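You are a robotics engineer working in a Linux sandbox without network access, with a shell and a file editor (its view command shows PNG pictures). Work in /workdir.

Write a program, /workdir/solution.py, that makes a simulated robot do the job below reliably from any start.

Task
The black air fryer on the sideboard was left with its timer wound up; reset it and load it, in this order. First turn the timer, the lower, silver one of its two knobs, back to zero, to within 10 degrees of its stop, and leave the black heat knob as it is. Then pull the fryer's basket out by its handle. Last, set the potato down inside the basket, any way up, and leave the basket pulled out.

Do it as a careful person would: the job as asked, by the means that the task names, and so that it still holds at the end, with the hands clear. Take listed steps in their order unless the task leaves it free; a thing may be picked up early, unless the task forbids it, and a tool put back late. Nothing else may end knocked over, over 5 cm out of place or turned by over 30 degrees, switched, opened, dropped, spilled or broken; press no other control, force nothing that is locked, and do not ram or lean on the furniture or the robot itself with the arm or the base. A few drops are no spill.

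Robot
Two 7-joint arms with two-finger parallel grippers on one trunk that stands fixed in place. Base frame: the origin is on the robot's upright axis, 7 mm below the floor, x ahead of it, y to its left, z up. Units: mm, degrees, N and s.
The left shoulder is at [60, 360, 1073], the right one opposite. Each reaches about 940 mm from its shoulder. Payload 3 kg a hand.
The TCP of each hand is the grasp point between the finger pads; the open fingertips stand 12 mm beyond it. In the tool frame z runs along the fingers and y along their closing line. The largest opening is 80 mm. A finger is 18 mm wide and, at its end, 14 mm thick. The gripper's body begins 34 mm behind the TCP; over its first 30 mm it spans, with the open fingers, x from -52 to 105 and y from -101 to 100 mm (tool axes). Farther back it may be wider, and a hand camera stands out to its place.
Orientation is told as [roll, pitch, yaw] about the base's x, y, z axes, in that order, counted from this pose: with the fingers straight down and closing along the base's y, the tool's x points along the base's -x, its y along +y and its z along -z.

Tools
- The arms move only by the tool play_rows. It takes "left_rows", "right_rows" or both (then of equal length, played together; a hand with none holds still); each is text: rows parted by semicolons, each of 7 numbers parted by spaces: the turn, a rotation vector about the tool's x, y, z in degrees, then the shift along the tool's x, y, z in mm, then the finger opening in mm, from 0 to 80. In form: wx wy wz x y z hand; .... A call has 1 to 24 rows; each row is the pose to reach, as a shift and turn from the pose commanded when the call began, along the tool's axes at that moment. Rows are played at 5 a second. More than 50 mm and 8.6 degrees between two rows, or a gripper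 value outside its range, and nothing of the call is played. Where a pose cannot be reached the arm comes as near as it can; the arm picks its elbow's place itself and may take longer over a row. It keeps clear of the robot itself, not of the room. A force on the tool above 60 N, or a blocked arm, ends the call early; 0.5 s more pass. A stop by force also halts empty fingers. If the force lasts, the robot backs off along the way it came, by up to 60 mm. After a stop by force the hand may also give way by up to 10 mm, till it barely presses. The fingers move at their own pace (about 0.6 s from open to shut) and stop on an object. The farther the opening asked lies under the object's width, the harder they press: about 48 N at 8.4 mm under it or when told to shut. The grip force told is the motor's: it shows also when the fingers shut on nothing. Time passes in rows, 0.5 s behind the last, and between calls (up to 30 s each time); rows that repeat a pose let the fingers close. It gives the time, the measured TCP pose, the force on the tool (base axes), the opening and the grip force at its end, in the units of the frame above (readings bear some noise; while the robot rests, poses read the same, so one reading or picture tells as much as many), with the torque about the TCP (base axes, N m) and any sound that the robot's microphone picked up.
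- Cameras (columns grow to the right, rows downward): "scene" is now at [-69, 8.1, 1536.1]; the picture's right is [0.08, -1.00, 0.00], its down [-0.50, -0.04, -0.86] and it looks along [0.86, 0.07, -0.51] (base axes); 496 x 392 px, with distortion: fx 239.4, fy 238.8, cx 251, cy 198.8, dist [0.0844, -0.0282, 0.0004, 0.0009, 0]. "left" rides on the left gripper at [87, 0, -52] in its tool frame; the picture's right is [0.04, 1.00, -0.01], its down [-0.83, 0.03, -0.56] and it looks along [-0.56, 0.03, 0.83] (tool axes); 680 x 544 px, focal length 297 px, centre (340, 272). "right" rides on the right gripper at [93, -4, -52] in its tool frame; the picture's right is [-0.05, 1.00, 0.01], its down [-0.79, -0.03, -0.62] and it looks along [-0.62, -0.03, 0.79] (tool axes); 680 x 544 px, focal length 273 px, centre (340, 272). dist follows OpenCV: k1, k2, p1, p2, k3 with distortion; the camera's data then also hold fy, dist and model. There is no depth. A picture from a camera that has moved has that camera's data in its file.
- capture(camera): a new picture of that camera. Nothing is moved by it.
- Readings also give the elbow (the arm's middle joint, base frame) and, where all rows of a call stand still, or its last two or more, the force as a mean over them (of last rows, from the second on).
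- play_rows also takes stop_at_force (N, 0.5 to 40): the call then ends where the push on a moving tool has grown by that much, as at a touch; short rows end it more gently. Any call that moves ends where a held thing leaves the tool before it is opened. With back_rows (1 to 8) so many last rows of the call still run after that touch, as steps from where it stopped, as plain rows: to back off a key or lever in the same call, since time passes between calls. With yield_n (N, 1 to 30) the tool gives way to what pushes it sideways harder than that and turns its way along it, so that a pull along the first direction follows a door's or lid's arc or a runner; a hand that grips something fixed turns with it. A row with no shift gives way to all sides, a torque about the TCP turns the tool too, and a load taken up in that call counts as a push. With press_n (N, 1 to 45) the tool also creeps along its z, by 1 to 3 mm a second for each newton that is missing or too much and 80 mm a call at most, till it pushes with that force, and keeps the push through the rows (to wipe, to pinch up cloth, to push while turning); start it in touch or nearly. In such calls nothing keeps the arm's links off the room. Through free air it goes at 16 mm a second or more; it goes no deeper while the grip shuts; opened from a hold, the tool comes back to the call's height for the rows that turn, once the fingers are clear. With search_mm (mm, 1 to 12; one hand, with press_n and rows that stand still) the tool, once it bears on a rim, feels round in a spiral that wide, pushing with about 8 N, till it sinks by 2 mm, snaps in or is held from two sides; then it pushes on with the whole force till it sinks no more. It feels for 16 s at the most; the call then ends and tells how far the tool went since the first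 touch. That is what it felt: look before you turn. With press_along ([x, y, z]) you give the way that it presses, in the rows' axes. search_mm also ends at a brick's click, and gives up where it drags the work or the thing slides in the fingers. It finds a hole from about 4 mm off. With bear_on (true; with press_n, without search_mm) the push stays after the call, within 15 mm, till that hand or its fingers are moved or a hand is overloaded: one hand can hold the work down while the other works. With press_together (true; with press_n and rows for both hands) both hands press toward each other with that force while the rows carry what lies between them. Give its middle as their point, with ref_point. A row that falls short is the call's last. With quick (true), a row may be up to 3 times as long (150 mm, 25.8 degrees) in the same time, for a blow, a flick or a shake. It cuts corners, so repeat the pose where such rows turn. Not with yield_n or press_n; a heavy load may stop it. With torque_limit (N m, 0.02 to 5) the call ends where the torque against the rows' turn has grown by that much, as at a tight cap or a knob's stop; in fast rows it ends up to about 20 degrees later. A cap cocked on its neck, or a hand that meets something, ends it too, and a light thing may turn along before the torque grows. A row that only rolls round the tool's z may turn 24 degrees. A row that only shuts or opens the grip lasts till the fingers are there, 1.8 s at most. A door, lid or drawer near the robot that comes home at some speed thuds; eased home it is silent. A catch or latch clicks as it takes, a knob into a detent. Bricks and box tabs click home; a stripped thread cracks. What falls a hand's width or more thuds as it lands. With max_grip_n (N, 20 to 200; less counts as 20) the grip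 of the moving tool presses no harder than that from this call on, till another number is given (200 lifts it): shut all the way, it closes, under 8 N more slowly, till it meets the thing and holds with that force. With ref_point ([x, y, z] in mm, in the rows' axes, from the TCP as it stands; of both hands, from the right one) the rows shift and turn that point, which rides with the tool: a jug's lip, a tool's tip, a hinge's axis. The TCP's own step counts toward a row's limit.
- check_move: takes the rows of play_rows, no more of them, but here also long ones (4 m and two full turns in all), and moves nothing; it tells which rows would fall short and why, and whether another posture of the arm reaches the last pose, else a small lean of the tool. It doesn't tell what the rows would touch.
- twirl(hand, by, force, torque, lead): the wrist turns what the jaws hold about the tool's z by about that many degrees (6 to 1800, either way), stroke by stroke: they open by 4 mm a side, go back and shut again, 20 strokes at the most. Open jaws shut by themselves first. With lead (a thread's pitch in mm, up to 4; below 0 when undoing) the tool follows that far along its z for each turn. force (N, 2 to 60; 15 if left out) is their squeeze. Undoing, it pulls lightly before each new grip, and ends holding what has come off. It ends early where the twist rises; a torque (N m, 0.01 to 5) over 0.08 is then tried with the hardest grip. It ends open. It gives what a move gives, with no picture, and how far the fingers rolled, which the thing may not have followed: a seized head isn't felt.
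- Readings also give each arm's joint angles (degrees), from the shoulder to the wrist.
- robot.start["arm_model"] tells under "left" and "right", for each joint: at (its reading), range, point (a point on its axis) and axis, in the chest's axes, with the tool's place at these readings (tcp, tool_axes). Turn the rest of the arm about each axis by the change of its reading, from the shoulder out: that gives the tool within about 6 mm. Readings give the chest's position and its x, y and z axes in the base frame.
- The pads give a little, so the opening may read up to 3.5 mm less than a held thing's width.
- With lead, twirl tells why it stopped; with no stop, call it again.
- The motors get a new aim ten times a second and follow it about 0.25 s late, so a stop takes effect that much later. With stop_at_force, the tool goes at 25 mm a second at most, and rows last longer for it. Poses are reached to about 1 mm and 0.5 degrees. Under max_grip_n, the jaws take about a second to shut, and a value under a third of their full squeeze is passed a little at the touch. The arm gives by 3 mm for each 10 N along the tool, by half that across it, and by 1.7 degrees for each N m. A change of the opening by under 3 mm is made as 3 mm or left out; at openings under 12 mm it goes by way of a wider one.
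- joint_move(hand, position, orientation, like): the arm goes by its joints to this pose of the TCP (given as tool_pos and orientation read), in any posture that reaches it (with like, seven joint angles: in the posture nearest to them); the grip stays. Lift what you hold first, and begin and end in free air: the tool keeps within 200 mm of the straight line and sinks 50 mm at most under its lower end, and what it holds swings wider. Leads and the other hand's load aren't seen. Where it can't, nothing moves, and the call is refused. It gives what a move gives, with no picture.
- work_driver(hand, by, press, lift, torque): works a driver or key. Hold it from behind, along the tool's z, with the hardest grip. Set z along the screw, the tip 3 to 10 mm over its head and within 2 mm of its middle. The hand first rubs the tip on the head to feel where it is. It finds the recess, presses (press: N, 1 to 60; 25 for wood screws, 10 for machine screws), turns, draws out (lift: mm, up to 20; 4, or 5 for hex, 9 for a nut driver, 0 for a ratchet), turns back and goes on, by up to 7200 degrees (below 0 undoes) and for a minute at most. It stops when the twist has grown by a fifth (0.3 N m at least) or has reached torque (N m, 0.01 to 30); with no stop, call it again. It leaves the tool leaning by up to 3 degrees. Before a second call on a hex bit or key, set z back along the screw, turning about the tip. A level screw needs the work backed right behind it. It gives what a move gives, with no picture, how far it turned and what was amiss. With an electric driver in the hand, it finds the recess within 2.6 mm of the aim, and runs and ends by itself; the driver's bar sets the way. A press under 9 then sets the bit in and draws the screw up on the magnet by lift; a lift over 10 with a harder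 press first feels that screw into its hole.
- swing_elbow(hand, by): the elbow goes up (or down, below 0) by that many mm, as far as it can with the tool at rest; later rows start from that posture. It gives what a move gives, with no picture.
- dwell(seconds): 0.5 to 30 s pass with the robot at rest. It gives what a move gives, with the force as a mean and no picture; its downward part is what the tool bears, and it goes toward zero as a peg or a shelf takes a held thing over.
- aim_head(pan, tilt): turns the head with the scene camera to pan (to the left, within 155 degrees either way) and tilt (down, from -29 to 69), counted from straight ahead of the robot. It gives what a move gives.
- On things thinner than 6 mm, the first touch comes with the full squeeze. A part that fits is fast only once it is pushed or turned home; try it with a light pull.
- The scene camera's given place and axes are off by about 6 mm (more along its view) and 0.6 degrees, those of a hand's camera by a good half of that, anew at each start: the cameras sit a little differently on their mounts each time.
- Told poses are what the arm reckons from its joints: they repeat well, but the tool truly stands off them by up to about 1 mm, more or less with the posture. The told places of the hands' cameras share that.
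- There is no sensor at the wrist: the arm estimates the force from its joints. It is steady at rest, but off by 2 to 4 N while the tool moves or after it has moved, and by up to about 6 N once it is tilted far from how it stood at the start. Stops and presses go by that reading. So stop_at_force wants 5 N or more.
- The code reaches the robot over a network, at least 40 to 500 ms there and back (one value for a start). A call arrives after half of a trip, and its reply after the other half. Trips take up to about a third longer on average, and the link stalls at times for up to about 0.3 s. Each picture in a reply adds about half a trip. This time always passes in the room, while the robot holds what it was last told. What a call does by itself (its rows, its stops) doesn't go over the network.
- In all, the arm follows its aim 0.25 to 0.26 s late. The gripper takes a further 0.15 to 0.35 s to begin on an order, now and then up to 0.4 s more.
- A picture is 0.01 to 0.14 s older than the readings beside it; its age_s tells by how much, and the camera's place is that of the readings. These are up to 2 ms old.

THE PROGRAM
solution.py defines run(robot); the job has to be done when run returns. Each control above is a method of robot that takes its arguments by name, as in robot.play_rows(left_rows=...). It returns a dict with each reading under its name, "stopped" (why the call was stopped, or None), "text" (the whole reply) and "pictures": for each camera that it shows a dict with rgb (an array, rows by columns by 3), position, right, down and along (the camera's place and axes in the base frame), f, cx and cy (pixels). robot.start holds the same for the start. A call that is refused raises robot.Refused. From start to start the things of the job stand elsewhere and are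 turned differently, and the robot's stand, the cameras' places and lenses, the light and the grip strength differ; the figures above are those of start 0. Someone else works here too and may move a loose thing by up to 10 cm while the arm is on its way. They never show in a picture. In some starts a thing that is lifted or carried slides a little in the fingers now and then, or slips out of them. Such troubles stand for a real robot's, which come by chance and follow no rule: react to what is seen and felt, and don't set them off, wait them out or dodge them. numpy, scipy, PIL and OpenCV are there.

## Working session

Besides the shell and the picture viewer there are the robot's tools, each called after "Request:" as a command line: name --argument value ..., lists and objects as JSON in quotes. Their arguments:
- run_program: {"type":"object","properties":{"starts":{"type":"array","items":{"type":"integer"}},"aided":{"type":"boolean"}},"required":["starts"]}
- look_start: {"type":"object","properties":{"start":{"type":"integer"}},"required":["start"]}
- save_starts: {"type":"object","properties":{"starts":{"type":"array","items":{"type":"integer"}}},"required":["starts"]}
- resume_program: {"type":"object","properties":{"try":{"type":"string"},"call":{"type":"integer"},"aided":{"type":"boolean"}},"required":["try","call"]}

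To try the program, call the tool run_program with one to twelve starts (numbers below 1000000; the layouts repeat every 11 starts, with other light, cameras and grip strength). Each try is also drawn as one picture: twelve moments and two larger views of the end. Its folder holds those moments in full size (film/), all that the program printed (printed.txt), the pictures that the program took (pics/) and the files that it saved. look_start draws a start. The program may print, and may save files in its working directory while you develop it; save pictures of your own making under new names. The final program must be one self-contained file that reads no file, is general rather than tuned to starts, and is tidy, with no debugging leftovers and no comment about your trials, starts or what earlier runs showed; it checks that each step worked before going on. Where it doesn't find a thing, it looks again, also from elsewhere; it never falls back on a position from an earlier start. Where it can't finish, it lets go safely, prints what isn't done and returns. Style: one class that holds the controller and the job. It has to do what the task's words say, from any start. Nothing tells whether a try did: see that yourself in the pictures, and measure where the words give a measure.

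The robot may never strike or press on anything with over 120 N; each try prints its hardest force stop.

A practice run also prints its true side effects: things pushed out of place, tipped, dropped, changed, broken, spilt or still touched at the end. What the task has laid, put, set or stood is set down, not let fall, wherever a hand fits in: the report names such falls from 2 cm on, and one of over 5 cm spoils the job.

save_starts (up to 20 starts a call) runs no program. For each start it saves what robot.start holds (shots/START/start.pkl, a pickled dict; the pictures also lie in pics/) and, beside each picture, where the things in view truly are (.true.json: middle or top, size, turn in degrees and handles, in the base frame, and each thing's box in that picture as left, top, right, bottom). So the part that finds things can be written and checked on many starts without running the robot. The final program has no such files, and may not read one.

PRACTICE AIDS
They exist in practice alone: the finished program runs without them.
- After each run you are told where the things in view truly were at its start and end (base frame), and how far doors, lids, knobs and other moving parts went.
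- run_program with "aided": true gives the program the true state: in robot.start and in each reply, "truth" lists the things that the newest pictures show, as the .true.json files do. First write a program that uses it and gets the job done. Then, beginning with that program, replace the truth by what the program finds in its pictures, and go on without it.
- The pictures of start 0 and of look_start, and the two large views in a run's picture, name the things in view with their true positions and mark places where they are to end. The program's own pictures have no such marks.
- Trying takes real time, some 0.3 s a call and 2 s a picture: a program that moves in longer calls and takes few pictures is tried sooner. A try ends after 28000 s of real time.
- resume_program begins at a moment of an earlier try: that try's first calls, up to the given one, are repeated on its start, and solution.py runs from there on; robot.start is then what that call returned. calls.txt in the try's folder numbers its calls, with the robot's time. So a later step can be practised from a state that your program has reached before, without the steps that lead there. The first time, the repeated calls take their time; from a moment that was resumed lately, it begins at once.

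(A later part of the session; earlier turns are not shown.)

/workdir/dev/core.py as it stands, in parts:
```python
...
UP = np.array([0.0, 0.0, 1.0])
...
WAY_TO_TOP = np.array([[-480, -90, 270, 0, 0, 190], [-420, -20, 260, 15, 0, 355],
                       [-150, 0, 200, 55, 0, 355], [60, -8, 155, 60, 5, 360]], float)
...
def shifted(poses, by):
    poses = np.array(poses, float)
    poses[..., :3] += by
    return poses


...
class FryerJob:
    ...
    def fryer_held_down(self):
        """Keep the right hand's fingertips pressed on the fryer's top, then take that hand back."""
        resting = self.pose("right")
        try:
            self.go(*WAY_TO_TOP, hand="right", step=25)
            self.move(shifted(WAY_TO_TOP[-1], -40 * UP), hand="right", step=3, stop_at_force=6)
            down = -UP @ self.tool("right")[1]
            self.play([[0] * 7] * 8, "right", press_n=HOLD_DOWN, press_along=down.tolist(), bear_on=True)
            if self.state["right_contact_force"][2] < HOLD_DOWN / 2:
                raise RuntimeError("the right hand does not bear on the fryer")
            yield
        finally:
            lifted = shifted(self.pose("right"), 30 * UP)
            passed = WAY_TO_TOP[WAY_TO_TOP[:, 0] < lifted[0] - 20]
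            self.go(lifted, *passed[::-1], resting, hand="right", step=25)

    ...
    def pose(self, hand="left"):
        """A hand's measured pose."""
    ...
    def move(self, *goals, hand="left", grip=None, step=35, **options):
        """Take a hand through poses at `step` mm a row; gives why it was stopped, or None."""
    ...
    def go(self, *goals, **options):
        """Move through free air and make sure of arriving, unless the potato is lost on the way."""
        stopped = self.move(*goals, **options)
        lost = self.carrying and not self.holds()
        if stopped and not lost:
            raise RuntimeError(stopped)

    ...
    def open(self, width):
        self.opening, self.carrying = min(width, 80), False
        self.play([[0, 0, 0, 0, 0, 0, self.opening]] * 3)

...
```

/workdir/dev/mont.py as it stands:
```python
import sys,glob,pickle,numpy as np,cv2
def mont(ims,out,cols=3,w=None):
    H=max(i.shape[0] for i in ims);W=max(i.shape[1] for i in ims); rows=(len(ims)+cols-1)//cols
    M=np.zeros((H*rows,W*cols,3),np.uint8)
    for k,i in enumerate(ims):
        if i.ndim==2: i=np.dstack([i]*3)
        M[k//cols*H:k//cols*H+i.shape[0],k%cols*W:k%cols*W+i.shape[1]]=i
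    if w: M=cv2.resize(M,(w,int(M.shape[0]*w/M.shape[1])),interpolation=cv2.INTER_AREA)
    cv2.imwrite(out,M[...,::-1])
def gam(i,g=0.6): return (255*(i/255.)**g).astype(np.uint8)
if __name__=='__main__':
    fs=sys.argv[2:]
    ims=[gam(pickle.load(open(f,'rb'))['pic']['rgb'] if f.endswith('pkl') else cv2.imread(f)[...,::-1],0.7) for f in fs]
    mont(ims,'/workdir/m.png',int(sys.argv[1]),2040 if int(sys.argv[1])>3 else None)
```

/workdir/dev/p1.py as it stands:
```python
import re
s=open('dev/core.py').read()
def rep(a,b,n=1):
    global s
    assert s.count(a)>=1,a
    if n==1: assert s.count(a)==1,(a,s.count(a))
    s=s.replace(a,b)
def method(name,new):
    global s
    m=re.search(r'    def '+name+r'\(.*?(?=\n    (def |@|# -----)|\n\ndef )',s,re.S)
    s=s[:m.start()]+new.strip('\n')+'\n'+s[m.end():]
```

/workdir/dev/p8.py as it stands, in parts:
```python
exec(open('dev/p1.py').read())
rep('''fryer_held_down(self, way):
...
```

Request:
run_program --starts '[61,67,68,69,70,71,72]'

```text
start 61: the program ran to its end; ended at 217 s after 76 calls; force stops 0; side effects: none; picture: runs/038_start61/film.png
truly, at the start (base frame, mm): air fryer timer middle [833.0, -68.0, 1083.0], turned to 118.9 degrees (shut 0.0, open 270.0); air fryer basket middle [905.0, -67.0, 958.0], slid to 0.0 (shut 0.0, open 200.0); potato middle [738.0, 96.0, 888.0], turned 36.0 degrees; toucan magnet middle [545.0, -475.0, 1514.0], turned -85.0 degrees; flower magnet middle [545.0, -469.0, 1590.0], turned -85.0 degrees; microwave power dial middle [686.0, 483.0, 1126.0], turned to 180.0 degrees (shut 0.0, open 180.0); blue plate magnet middle [551.0, -551.0, 1527.0], turned -85.0 degrees; air fryer heat dial middle [837.0, -68.0, 1143.0], turned to 150.0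 degrees (shut 0.0, open 180.0); leaf magnet middle [550.0, -538.0, 1589.0], turned -85.0 degrees
truly, at the end (base frame, mm): air fryer timer middle [826.0, -64.0, 1083.0], turned to 0.0 degrees (shut 0.0, open 270.0); air fryer basket middle [698.0, -64.0, 958.0], slid to 200.0 (shut 0.0, open 200.0); potato middle [738.0, 96.0, 888.0], turned 36.0 degrees; air fryer top [777.0, -64.0, 902.0], turned -90.0 degrees; strawberry magnet middle [546.0, -488.0, 1444.0], turned -85.0 degrees; air fryer heat dial middle [829.0, -64.0, 1143.0], turned to 150.0 degrees (shut 0.0, open 180.0); flower magnet middle [545.0, -469.0, 1590.0], turned -85.0 degrees; filter basket middle [927.0, 147.0, 1083.0], turned -85.0 degrees; microwave power dial middle [686.0, 483.0, 1126.0], turned to 180.0 degrees (shut 0.0, open 180.0); microwave timer middle [686.0, 483.0, 1018.0], turned to 0.0 degrees (shut 0.0, open 240.0); freezer door middle [594.0, -643.0, 1429.0], turned to 0.0 degrees (shut 0.0, open 100.0); lace runner middle [722.0, 296.0, 847.0], its own corners [[599.0, 996.0, 869.0], [699.0, -217.0, 625.0], [828.0, -206.0, 625.0], [729.0, 1007.0, 869.0]], 92% lying open; coffee carafe middle [919.0, 147.0, 954.0], turned -85.0 degrees; coffee maker switch middle [871.0, 92.0, 882.0], slid to -0.0 (shut 0.0, open 4.0)
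truly, parts that move: air fryer timer turns from 0 (shut) to 270 (open) degrees: 118.9 at the start, -0 to 118.9 on the way, 0 at the end; air fryer basket slides from 0 (shut) to 200 (open) mm: 0 at the start, 0 to 200 on the way, 200 at the end; microwave power dial turns from 0 (shut) to 180 (open) degrees: 180 at the start, 180 to 180 on the way, 180 at the end; air fryer heat dial turns from 0 (shut) to 180 (open) degrees: 150 at the start, 150 to 150 on the way, 150 at the end; freezer door turns from 0 (shut) to 100 (open) degrees: 0 at the start, 0 to 0 on the way, 0 at the end; coffee maker switch slides from 0 (shut) to 4 (open) mm: -0 at the start, -0 to -0 on the way, -0 at the end; microwave timer turns from 0 (shut) to 240 (open) degrees: 0 at the start, 0 to 0 on the way, 0 at the end; cutlery drawer slides from 0 (shut) to 340 (open) mm: 0 at the start, 0 to 0 on the way, 0 at the end
Cannot go on: a place is out of the arm's reach
Not done: setting the potato in the basket

start 67: the program ran to its end; ended at 239 s after 100 calls; force stops 0; side effects: none; picture: runs/038_start67/film.png
truly, at the start (base frame, mm): air fryer timer middle [627.0, 427.0, 1068.0], turned to 118.9 degrees (shut 0.0, open 270.0); air fryer basket middle [685.0, 470.0, 942.0], slid to 0.0 (shut 0.0, open 200.0); potato middle [296.0, 674.0, 871.0], turned 128.0 degrees; soda bottle cap middle [496.0, 781.0, 1160.0], turned -92.0 degrees; air fryer heat dial middle [630.0, 429.0, 1128.0], turned to 150.0 degrees (shut 0.0, open 180.0); filter basket middle [575.0, 656.0, 1068.0], turned -49.0 degrees; freezer door middle [775.0, -178.0, 1413.0], turned to 0.0 degrees (shut 0.0, open 100.0); coffee maker tank middle [663.0, 733.0, 1068.0], turned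 -49.0 degrees; soda bottle middle [496.0, 781.0, 1009.0], turned -92.0 degrees
truly, at the end (base frame, mm): air fryer timer middle [627.0, 427.0, 1068.0], turned to 0.0 degrees (shut 0.0, open 270.0); air fryer basket middle [525.0, 349.0, 942.0], slid to 200.0 (shut 0.0, open 200.0); potato middle [595.0, 421.0, 905.0], turned 61.0 degrees; air fryer top [588.0, 397.0, 887.0], turned -53.0 degrees; air fryer heat dial middle [630.0, 429.0, 1128.0], turned to 150.0 degrees (shut 0.0, open 180.0); filter basket middle [575.0, 656.0, 1068.0], turned -49.0 degrees; microwave power dial middle [182.0, 784.0, 1111.0], turned to 180.0 degrees (shut 0.0, open 180.0); microwave timer middle [182.0, 784.0, 1003.0], turned to 0.0 degrees (shut 0.0, open 240.0); coffee carafe middle [569.0, 651.0, 945.0], turned -49.0 degrees; lace runner middle [325.0, 656.0, 831.0], its own corners [[-192.0, 1142.0, 853.0], [607.0, 227.0, 610.0], [705.0, 312.0, 610.0], [-95.0, 1229.0, 853.0]], 89% lying open; coffee maker switch middle [562.0, 578.0, 867.0], slid to -0.0 (shut 0.0, open 4.0); soda bottle middle [496.0, 781.0, 1009.0], turned -92.0 degrees
truly, parts that move: air fryer timer turns from 0 (shut) to 270 (open) degrees: 118.9 at the start, -0 to 118.9 on the way, 0 at the end; air fryer basket slides from 0 (shut) to 200 (open) mm: 0 at the start, 0 to 200 on the way, 200 at the end; air fryer heat dial turns from 0 (shut) to 180 (open) degrees: 150 at the start, 150 to 150 on the way, 150 at the end; freezer door turns from 0 (shut) to 100 (open) degrees: 0 at the start, 0 to 0 on the way, 0 at the end; microwave power dial turns from 0 (shut) to 180 (open) degrees: 180 at the start, 180 to 180 on the way, 180 at the end; coffee maker switch slides from 0 (shut) to 4 (open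) mm: -0 at the start, -0 to -0 on the way, -0 at the end; cutlery drawer slides from 0 (shut) to 340 (open) mm: 0 at the start, 0 to 0 on the way, 0 at the end; microwave timer turns from 0 (shut) to 240 (open) degrees: 0 at the start, 0 to 0 on the way, 0 at the end
Done: turning the timer to zero, pulling the basket out, setting the potato in the basket

start 68: the program ran to its end; ended at 216 s after 99 calls; force stops 0; side effects: none; picture: runs/038_start68/film.png
truly, at the start (base frame, mm): air fryer timer middle [789.0, -129.0, 1068.0], turned to 118.9 degrees (shut 0.0, open 270.0); air fryer basket middle [860.0, -139.0, 943.0], slid to 0.0 (shut 0.0, open 200.0); potato middle [722.0, -28.0, 872.0], turned -173.0 degrees; air fryer heat dial middle [793.0, -129.0, 1128.0], turned to 150.0 degrees (shut 0.0, open 180.0); flower magnet middle [444.0, -482.0, 1575.0], turned -94.0 degrees; blue plate magnet middle [438.0, -564.0, 1512.0], turned -94.0 degrees; leaf magnet middle [439.0, -551.0, 1574.0], turned -94.0 degrees; freezer door middle [466.0, -662.0, 1413.0], turned to 0.0 degrees (shut 0.0, open 100.0)
truly, at the end (base frame, mm): air fryer timer middle [789.0, -129.0, 1068.0], turned to 0.0 degrees (shut 0.0, open 270.0); air fryer basket middle [662.0, -111.0, 943.0], slid to 200.0 (shut 0.0, open 200.0); potato middle [759.0, -123.0, 905.0], turned -136.0 degrees; air fryer top [741.0, -122.0, 887.0], turned -98.0 degrees; air fryer heat dial middle [793.0, -130.0, 1128.0], turned to 150.0 degrees (shut 0.0, open 180.0); freezer door middle [466.0, -662.0, 1413.0], turned to 0.0 degrees (shut 0.0, open 100.0); filter basket middle [914.0, 70.0, 1068.0], turned -94.0 degrees; microwave power dial middle [726.0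, 438.0, 1111.0], turned to 180.0 degrees (shut 0.0, open 180.0); sea view magnet middle [429.0, -727.0, 1452.0], turned -94.0 degrees; microwave timer middle [726.0, 438.0, 1003.0], turned to 0.0 degrees (shut 0.0, open 240.0); coffee carafe middle [906.0, 70.0, 939.0], turned -94.0 degrees; lace runner middle [734.0, 248.0, 832.0], its own corners [[718.0, 958.0, 854.0], [634.0, -256.0, 610.0], [763.0, -265.0, 610.0], [848.0, 949.0, 854.0]], 92% lying open; coffee maker switch middle [850.0, 24.0, 867.0], slid to -0.0 (shut 0.0, open 4.0)
truly, parts that move: air fryer timer turns from 0 (shut) to 270 (open) degrees: 118.9 at the start, 0 to 118.9 on the way, 0 at the end; air fryer basket slides from 0 (shut) to 200 (open) mm: 0 at the start, 0 to 200 on the way, 200 at the end; air fryer heat dial turns from 0 (shut) to 180 (open) degrees: 150 at the start, 150 to 150 on the way, 150 at the end; freezer door turns from 0 (shut) to 100 (open) degrees: 0 at the start, 0 to 0 on the way, 0 at the end; coffee maker switch slides from 0 (shut) to 4 (open) mm: -0 at the start, -0 to -0 on the way, -0 at the end; cutlery drawer slides from 0 (shut) to 340 (open) mm: 0 at the start, 0 to 0 on the way, 0 at the end; microwave timer turns from 0 (shut) to 240 (open) degrees: 0 at the start, 0 to 0 on the way, 0 at the end; microwave power dial turns from 0 (shut) to 180 (open) degrees: 180 at the start, 180 to 180 on the way, 180 at the end
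Done: turning the timer to zero, pulling the basket out, setting the potato in the basket

start 69: the program ran to its end; ended at 244 s after 101 calls; force stops 0; side effects: none; picture: runs/038_start69/film.png
truly, at the start (base frame, mm): air fryer timer middle [795.0, -127.0, 1079.0], turned to 119.0 degrees (shut 0.0, open 270.0); air fryer basket middle [866.0, -136.0, 953.0], slid to 0.0 (shut 0.0, open 200.0); potato middle [721.0, -83.0, 882.0], turned -141.0 degrees; strawberry magnet middle [452.0, -502.0, 1440.0], turned -93.0 degrees; toucan magnet middle [453.0, -489.0, 1509.0], turned -93.0 degrees; sunflower magnet middle [449.0, -566.0, 1457.0], turned -93.0 degrees; flower magnet middle [454.0, -484.0, 1585.0], turned -93.0 degrees; blue plate magnet middle [448.0, -566.0, 1522.0], turned -93.0 degrees; microwave power dial middle [727.0, 439.0, 1122.0], turned to 180.0 degrees (shut 0.0, open 180.0); air fryer heat dial middle [799.0, -127.0, 1139.0], turned to 150.0 degrees (shut 0.0, open 180.0); leaf magnet middle [449.0, -553.0, 1585.0], turned -93.0 degrees; freezer door middle [478.0, -663.0, 1424.0], turned to 0.0 degrees (shut 0.0, open 100.0)
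truly, at the end (base frame, mm): air fryer timer middle [795.0, -127.0, 1079.0], turned to 0.0 degrees (shut 0.0, open 270.0); air fryer basket middle [668.0, -111.0, 953.0], slid to 199.7 (shut 0.0, open 200.0); potato middle [767.0, -121.0, 916.0], turned -141.0 degrees; air fryer top [747.0, -121.0, 898.0], turned -97.0 degrees; air fryer heat dial middle [799.0, -127.0, 1139.0], turned to 150.0 degrees (shut 0.0, open 180.0); flower magnet middle [454.0, -484.0, 1585.0], turned -93.0 degrees; filter basket middle [918.0, 73.0, 1079.0], turned -93.0 degrees; freezer door middle [478.0, -663.0, 1424.0], turned to 0.0 degrees (shut 0.0, open 100.0); microwave power dial middle [727.0, 439.0, 1122.0], turned to 180.0 degrees (shut 0.0, open 180.0); microwave timer middle [727.0, 439.0, 1014.0], turned to 0.0 degrees (shut 0.0, open 240.0); coffee carafe middle [910.0, 74.0, 957.0], turned -93.0 degrees; lace runner middle [736.0, 249.0, 842.0], its own corners [[713.0, 960.0, 864.0], [641.0, -256.0, 621.0], [771.0, -263.0, 621.0], [842.0, 952.0, 864.0]], 92% lying open; coffee maker switch middle [855.0, 27.0, 878.0], slid to -0.0 (shut 0.0, open 4.0)
truly, parts that move: air fryer timer turns from 0 (shut) to 270 (open) degrees: 119 at the start, 0 to 119 on the way, 0 at the end; air fryer basket slides from 0 (shut) to 200 (open) mm: 0 at the start, 0 to 200 on the way, 199.7 at the end; microwave power dial turns from 0 (shut) to 180 (open) degrees: 180 at the start, 180 to 180 on the way, 180 at the end; air fryer heat dial turns from 0 (shut) to 180 (open) degrees: 150 at the start, 150 to 150 on the way, 150 at the end; freezer door turns from 0 (shut) to 100 (open) degrees: 0 at the start, 0 to 0 on the way, 0 at the end; coffee maker switch slides from 0 (shut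) to 4 (open) mm: -0 at the start, -0 to -0 on the way, -0 at the end; cutlery drawer slides from 0 (shut) to 340 (open) mm: 0 at the start, 0 to 0 on the way, 0 at the end; microwave timer turns from 0 (shut) to 240 (open) degrees: 0 at the start, 0 to 0 on the way, 0 at the end
Done: turning the timer to zero, pulling the basket out, setting the potato in the basket

start 70: the program ran to its end; ended at 212 s after 86 calls; force stops 0; side effects: none; picture: runs/038_start70/film.png
truly, at the start (base frame, mm): air fryer timer middle [810.0, -124.0, 1072.0], turned to 118.9 degrees (shut 0.0, open 270.0); air fryer basket middle [882.0, -127.0, 947.0], slid to 0.0 (shut 0.0, open 200.0); potato middle [707.0, 71.0, 877.0], turned -170.0 degrees; microwave power dial middle [681.0, 444.0, 1115.0], turned to 180.0 degrees (shut 0.0, open 180.0); flower magnet middle [522.0, -505.0, 1579.0], turned -86.0 degrees; leaf magnet middle [526.0, -574.0, 1578.0], turned -86.0 degrees; microwave timer middle [681.0, 444.0, 1007.0], turned to 0.0 degrees (shut 0.0, open 240.0); memo magnet middle [535.0, -680.0, 1363.0], turned -86.0 degrees; soda bottle cap middle [959.0, 287.0, 1185.0], turned -127.0 degrees; freezer door middle [567.0, -680.0, 1418.0], turned to 0.0 degrees (shut 0.0, open 100.0)
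truly, at the end (base frame, mm): air fryer timer middle [810.0, -124.0, 1072.0], turned to 0.0 degrees (shut 0.0, open 270.0); air fryer basket middle [682.0, -120.0, 947.0], slid to 200.0 (shut 0.0, open 200.0); potato middle [779.0, -121.0, 911.0], turned -129.0 degrees; air fryer top [761.0, -122.0, 891.0], turned -92.0 degrees; strawberry magnet middle [522.0, -523.0, 1434.0], turned -86.0 degrees; air fryer heat dial middle [814.0, -124.0, 1132.0], turned to 150.0 degrees (shut 0.0, open 180.0); toucan magnet middle [522.0, -510.0, 1503.0], turned -86.0 degrees; flower magnet middle [522.0, -505.0, 1579.0], turned -86.0 degrees; filter basket middle [915.0, 104.0, 1073.0], turned -86.0 degrees; microwave power dial middle [681.0, 444.0, 1115.0], turned to 180.0 degrees (shut 0.0, open 180.0); memo magnet middle [535.0, -680.0, 1363.0], turned -86.0 degrees; soda bottle cap middle [959.0, 287.0, 1185.0], turned -127.0 degrees; microwave timer middle [681.0, 444.0, 1007.0], turned to 0.0 degrees (shut 0.0, open 240.0); coffee carafe middle [907.0, 104.0, 951.0], turned -86.0 degrees; lace runner middle [713.0, 257.0, 836.0], its own corners [[604.0, 959.0, 858.0], [680.0, -256.0, 615.0], [810.0, -248.0, 615.0], [733.0, 968.0, 858.0]], 92% lying open; freezer door middle [567.0, -680.0, 1418.0], turned to 0.0 degrees (shut 0.0, open 100.0)
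truly, parts that move: air fryer timer turns from 0 (shut) to 270 (open) degrees: 118.9 at the start, -0 to 118.9 on the way, 0 at the end; air fryer basket slides from 0 (shut) to 200 (open) mm: 0 at the start, 0 to 200 on the way, 200 at the end; microwave power dial turns from 0 (shut) to 180 (open) degrees: 180 at the start, 180 to 180 on the way, 180 at the end; microwave timer turns from 0 (shut) to 240 (open) degrees: 0 at the start, 0 to 0 on the way, 0 at the end; freezer door turns from 0 (shut) to 100 (open) degrees: 0 at the start, 0 to 0 on the way, 0 at the end; air fryer heat dial turns from 0 (shut) to 180 (open) degrees: 150 at the start, 150 to 150 on the way, 150 at the end; coffee maker switch slides from 0 (shut) to 4 (open) mm: -0 at the start, -0 to -0 on the way, -0 at the end; cutlery drawer slides from 0 (shut) to 340 (open) mm: 0 at the start, 0 to 0 on the way, 0 at the end
Done: turning the timer to zero, pulling the basket out, setting the potato in the basket

start 71: the program ran to its end; ended at 265 s after 100 calls; force stops 0; side effects: none; picture: runs/038_start71/film.png
truly, at the start (base frame, mm): air fryer timer middle [814.0, -2.0, 1072.0], turned to 118.9 degrees (shut 0.0, open 270.0); air fryer basket middle [885.0, 2.0, 946.0], slid to 0.0 (shut 0.0, open 200.0); potato middle [726.0, 132.0, 877.0], turned 108.0 degrees; air fryer heat dial middle [817.0, -1.0, 1132.0], turned to 150.0 degrees (shut 0.0, open 180.0); filter basket middle [899.0, 217.0, 1072.0], turned -83.0 degrees; flower magnet middle [540.0, -413.0, 1579.0], turned -83.0 degrees; microwave power dial middle [647.0, 544.0, 1115.0], turned to 180.0 degrees (shut 0.0, open 180.0); soda bottle cap middle [900.0, 399.0, 1175.0], turned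 -88.0 degrees; blue plate magnet middle [549.0, -494.0, 1515.0], turned -83.0 degrees; memo magnet middle [563.0, -587.0, 1362.0], turned -83.0 degrees; leaf magnet middle [548.0, -482.0, 1578.0], turned -83.0 degrees; microwave timer middle [647.0, 544.0, 1007.0], turned to 0.0 degrees (shut 0.0, open 240.0); freezer door middle [595.0, -585.0, 1417.0], turned to 0.0 degrees (shut 0.0, open 100.0); coffee carafe middle [891.0, 216.0, 947.0], turned -83.0 degrees; soda bottle middle [900.0, 399.0, 1018.0], turned -88.0 degrees; lace runner middle [689.0, 358.0, 835.0], its own corners [[541.0, 1054.0, 857.0], [684.0, -155.0, 614.0], [814.0, -140.0, 614.0], [670.0, 1069.0, 857.0]], 92% lying open
truly, at the end (base frame, mm): air fryer timer middle [813.0, -1.0, 1072.0], turned to 0.0 degrees (shut 0.0, open 270.0); air fryer basket middle [685.0, -8.0, 946.0], slid to 200.0 (shut 0.0, open 200.0); potato middle [781.0, 13.0, 911.0], turned 26.0 degrees; air fryer top [765.0, -4.0, 891.0], turned -87.0 degrees; strawberry magnet middle [542.0, -432.0, 1433.0], turned -83.0 degrees; toucan magnet middle [540.0, -418.0, 1502.0], turned -83.0 degrees; air fryer heat dial middle [817.0, -1.0, 1132.0], turned to 150.0 degrees (shut 0.0, open 180.0); sunflower magnet middle [550.0, -494.0, 1450.0], turned -83.0 degrees; blue plate magnet middle [549.0, -494.0, 1515.0], turned -83.0 degrees; flower magnet middle [540.0, -413.0, 1579.0], turned -83.0 degrees; filter basket middle [899.0, 217.0, 1072.0], turned -83.0 degrees; microwave power dial middle [647.0, 544.0, 1115.0], turned to 180.0 degrees (shut 0.0, open 180.0); leaf magnet middle [548.0, -482.0, 1578.0], turned -83.0 degrees; soda bottle cap middle [900.0, 399.0, 1175.0], turned -88.0 degrees; freezer door middle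 [595.0, -585.0, 1417.0], turned to 0.0 degrees (shut 0.0, open 100.0); parrot magnet middle [555.0, -541.0, 1591.0], turned -83.0 degrees
truly, parts that move: air fryer timer turns from 0 (shut) to 270 (open) degrees: 118.9 at the start, -0 to 118.9 on the way, 0 at the end; air fryer basket slides from 0 (shut) to 200 (open) mm: 0 at the start, 0 to 200 on the way, 200 at the end; air fryer heat dial turns from 0 (shut) to 180 (open) degrees: 150 at the start, 150 to 150 on the way, 150 at the end; microwave power dial turns from 0 (shut) to 180 (open) degrees: 180 at the start, 180 to 180 on the way, 180 at the end; microwave timer turns from 0 (shut) to 240 (open) degrees: 0 at the start, 0 to 0 on the way, 0 at the end; freezer door turns from 0 (shut) to 100 (open) degrees: 0 at the start, 0 to 0 on the way, 0 at the end; coffee maker switch slides from 0 (shut) to 4 (open) mm: -0 at the start, -0 to -0 on the way, -0 at the end; cutlery drawer slides from 0 (shut) to 340 (open) mm: 0 at the start, 0 to 0 on the way, 0 at the end
Done: turning the timer to zero, pulling the basket out, setting the potato in the basket

start 72: the program ran to its end; ended at 177 s after 84 calls; force stops 0; side effects: none; picture: runs/038_start72/film.png
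truly, at the start (base frame, mm): air fryer timer middle [833.0, -68.0, 1083.0], turned to 119.0 degrees (shut 0.0, open 270.0); air fryer basket middle [905.0, -67.0, 958.0], slid to 0.0 (shut 0.0, open 200.0); potato middle [741.0, 97.0, 889.0], turned 33.0 degrees; air fryer heat dial middle [837.0, -68.0, 1143.0], turned to 150.0 degrees (shut 0.0, open 180.0); microwave power dial middle [686.0, 483.0, 1126.0], turned to 180.0 degrees (shut 0.0, open 180.0); toucan magnet middle [545.0, -475.0, 1514.0], turned -85.0 degrees; flower magnet middle [545.0, -469.0, 1590.0], turned -85.0 degrees; microwave timer middle [686.0, 483.0, 1018.0], turned to 0.0 degrees (shut 0.0, open 240.0); blue plate magnet middle [551.0, -551.0, 1527.0], turned -85.0 degrees
truly, at the end (base frame, mm): air fryer timer middle [833.0, -68.0, 1083.0], turned to 0.5 degrees (shut 0.0, open 270.0); air fryer basket middle [705.0, -70.0, 958.0], slid to 199.4 (shut 0.0, open 200.0); potato middle [798.0, -52.0, 922.0], turned 28.0 degrees; air fryer top [785.0, -69.0, 902.0], turned -89.0 degrees; strawberry magnet middle [546.0, -488.0, 1444.0], turned -85.0 degrees; air fryer heat dial middle [837.0, -68.0, 1143.0], turned to 150.0 degrees (shut 0.0, open 180.0); toucan magnet middle [545.0, -475.0, 1514.0], turned -85.0 degrees; sunflower magnet middle [552.0, -551.0, 1462.0], turned -85.0 degrees; filter basket middle [927.0, 147.0, 1083.0], turned -85.0 degrees; microwave power dial middle [686.0, 483.0, 1126.0], turned to 180.0 degrees (shut 0.0, open 180.0); flower magnet middle [545.0, -469.0, 1590.0], turned -85.0 degrees; blue plate magnet middle [551.0, -551.0, 1527.0], turned -85.0 degrees; soda bottle cap middle [935.0, 314.0, 1154.0], turned -80.0 degrees; leaf magnet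 middle [550.0, -538.0, 1589.0], turned -85.0 degrees; microwave timer middle [686.0, 483.0, 1018.0], turned to 0.0 degrees (shut 0.0, open 240.0); coffee carafe middle [919.0, 147.0, 954.0], turned -85.0 degrees
truly, parts that move: air fryer timer turns from 0 (shut) to 270 (open) degrees: 119 at the start, 0.5 to 119 on the way, 0.5 at the end; air fryer basket slides from 0 (shut) to 200 (open) mm: 0 at the start, 0 to 200 on the way, 199.4 at the end; air fryer heat dial turns from 0 (shut) to 180 (open) degrees: 150 at the start, 150 to 150 on the way, 150 at the end; microwave power dial turns from 0 (shut) to 180 (open) degrees: 180 at the start, 180 to 180 on the way, 180 at the end; microwave timer turns from 0 (shut) to 240 (open) degrees: 0 at the start, 0 to 0 on the way, 0 at the end; freezer door turns from 0 (shut) to 100 (open) degrees: 0 at the start, 0 to 0 on the way, 0 at the end; coffee maker switch slides from 0 (shut) to 4 (open) mm: -0 at the start, -0 to -0 on the way, -0 at the end; cutlery drawer slides from 0 (shut) to 340 (open) mm: 0 at the start, 0 to 0 on the way, 0 at the end
Done: turning the timer to zero, pulling the basket out, setting the potato in the basket
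```

```bash
cd /workdir && tail -14 runs/038_start61/calls.txt | tr '\n' ';'; ls runs/038_start61/pics | tail -8 | tr '\n' ' '; ls runs/038_start61/film | tail -3; python3 dev/mont.py 3 $(ls runs/038_start61/film/*.png | tail -3); cat dev/core.py dev/tail.py > solution.py
```

```text
63 165.9 s play_rows;64 168.1 s play_rows;65 170.7 s play_rows;66 173.2 s play_rows;67 177.5 s play_rows;68 183.2 s play_rows;69 188.9 s play_rows;70 191.6 s play_rows;71 195.6 s play_rows;72 201.5 s play_rows;73 207.2 s play_rows;74 209.8 s play_rows;75 213.0 s play_rows;76 216.3 s play_rows;046_left.json 046_left.png 048_left.json 048_left.png 054_left.json 054_left.png 078_left.json 078_left.png 09_166s.png
10_189s.png
11_217s.png
```

View /workdir/m.png

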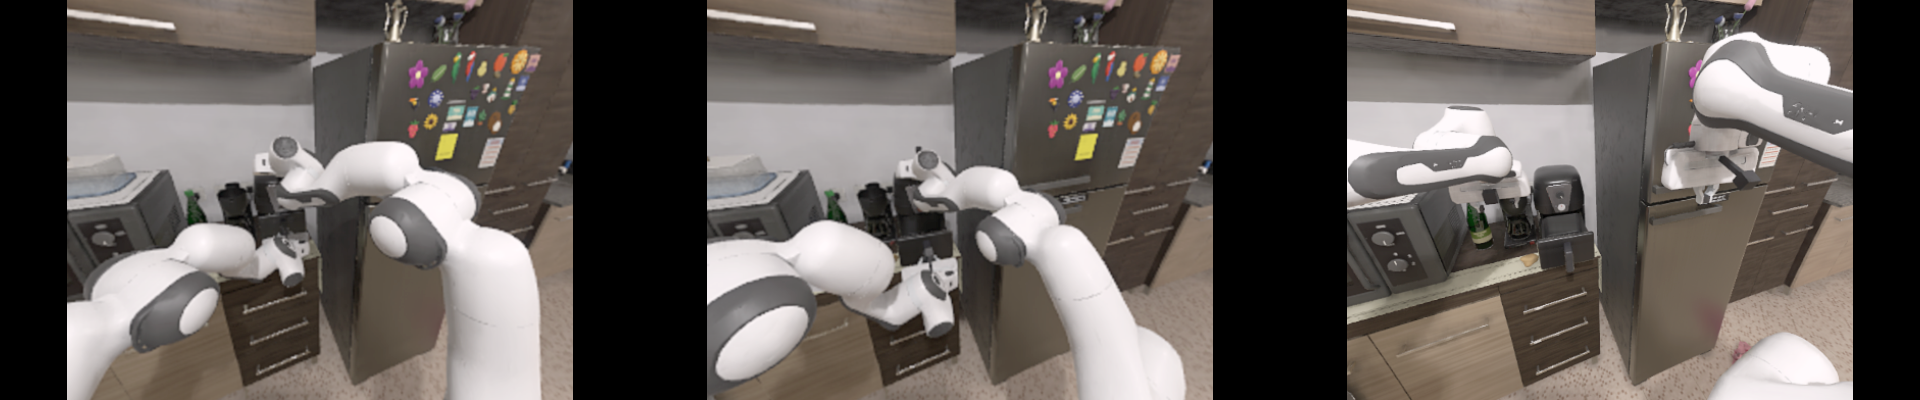

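```bash
cd /workdir && cat > dev/p9.py <<'E'
exec(open('dev/p1.py').read())
rep('''            lifted = shifted(self.pose("right"), 30 * UP)
            passed = WAY_TO_TOP[WAY_TO_TOP[:, 0] < lifted[0] - 20]
            self.go(lifted, *passed[::-1], resting,''','''            self.move(shifted(self.pose("right"), 40 * UP), hand="right", step=10)
            passed = WAY_TO_TOP[WAY_TO_TOP[:, 0] < self.pose("right")[0] - 40]
            self.go(*passed[::-1], resting,''')
open('dev/core.py','w').write(s)
E
python3 dev/p9.py && cat dev/core.py dev/tail.py > solution.py
```

```text
(no output)
```

Request:
run_program --starts '[61]'

```text
start 61: the program ran to its end; ended at 321 s after 117 calls; force stops 0; side effects: none; picture: runs/039_start61/film.png
truly, at the start (base frame, mm): air fryer timer middle [833.0, -68.0, 1083.0], turned to 118.9 degrees (shut 0.0, open 270.0); air fryer basket middle [905.0, -67.0, 958.0], slid to 0.0 (shut 0.0, open 200.0); potato middle [738.0, 96.0, 888.0], turned 36.0 degrees; toucan magnet middle [545.0, -475.0, 1514.0], turned -85.0 degrees; flower magnet middle [545.0, -469.0, 1590.0], turned -85.0 degrees; microwave power dial middle [686.0, 483.0, 1126.0], turned to 180.0 degrees (shut 0.0, open 180.0); blue plate magnet middle [551.0, -551.0, 1527.0], turned -85.0 degrees; air fryer heat dial middle [837.0, -68.0, 1143.0], turned to 150.0 degrees (shut 0.0, open 180.0); leaf magnet middle [550.0, -538.0, 1589.0], turned -85.0 degrees
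truly, at the end (base frame, mm): air fryer timer middle [829.0, -66.0, 1083.0], turned to 0.1 degrees (shut 0.0, open 270.0); air fryer basket middle [700.0, -68.0, 958.0], slid to 200.0 (shut 0.0, open 200.0); potato middle [798.0, -52.0, 922.0], turned 26.0 degrees; air fryer top [780.0, -67.0, 902.0], turned -89.0 degrees; strawberry magnet middle [546.0, -488.0, 1444.0], turned -85.0 degrees; air fryer heat dial middle [832.0, -66.0, 1143.0], turned to 150.0 degrees (shut 0.0, open 180.0); toucan magnet middle [545.0, -475.0, 1514.0], turned -85.0 degrees; filter basket middle [927.0, 147.0, 1083.0], turned -85.0 degrees; flower magnet middle [545.0, -469.0, 1590.0], turned -85.0 degrees; microwave power dial middle [686.0, 483.0, 1126.0], turned to 180.0 degrees (shut 0.0, open 180.0); blue plate magnet middle [551.0, -551.0, 1527.0], turned -85.0 degrees; leaf magnet middle [550.0, -538.0, 1589.0], turned -85.0 degrees; microwave timer middle [686.0, 483.0, 1018.0], turned to 0.0 degrees (shut 0.0, open 240.0); freezer door middle [594.0, -643.0, 1429.0], turned to 0.0 degrees (shut 0.0, open 100.0); lace runner middle [722.0, 296.0, 847.0], its own corners [[599.0, 996.0, 869.0], [699.0, -217.0, 625.0], [828.0, -206.0, 625.0], [729.0, 1007.0, 869.0]], 92% lying open; coffee carafe middle [919.0, 147.0, 954.0], turned -85.0 degrees
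truly, parts that move: air fryer timer turns from 0 (shut) to 270 (open) degrees: 118.9 at the start, 0.1 to 118.9 on the way, 0.1 at the end; air fryer basket slides from 0 (shut) to 200 (open) mm: 0 at the start, 0 to 200 on the way, 200 at the end; microwave power dial turns from 0 (shut) to 180 (open) degrees: 180 at the start, 180 to 180 on the way, 180 at the end; air fryer heat dial turns from 0 (shut) to 180 (open) degrees: 150 at the start, 150 to 150 on the way, 150 at the end; freezer door turns from 0 (shut) to 100 (open) degrees: 0 at the start, 0 to 0 on the way, 0 at the end; coffee maker switch slides from 0 (shut) to 4 (open) mm: -0 at the start, -0 to -0 on the way, -0 at the end; microwave timer turns from 0 (shut) to 240 (open) degrees: 0 at the start, 0 to 0 on the way, 0 at the end; cutlery drawer slides from 0 (shut) to 340 (open) mm: 0 at the start, 0 to 0 on the way, 0 at the end
Done: turning the timer to zero, pulling the basket out, setting the potato in the basket
```

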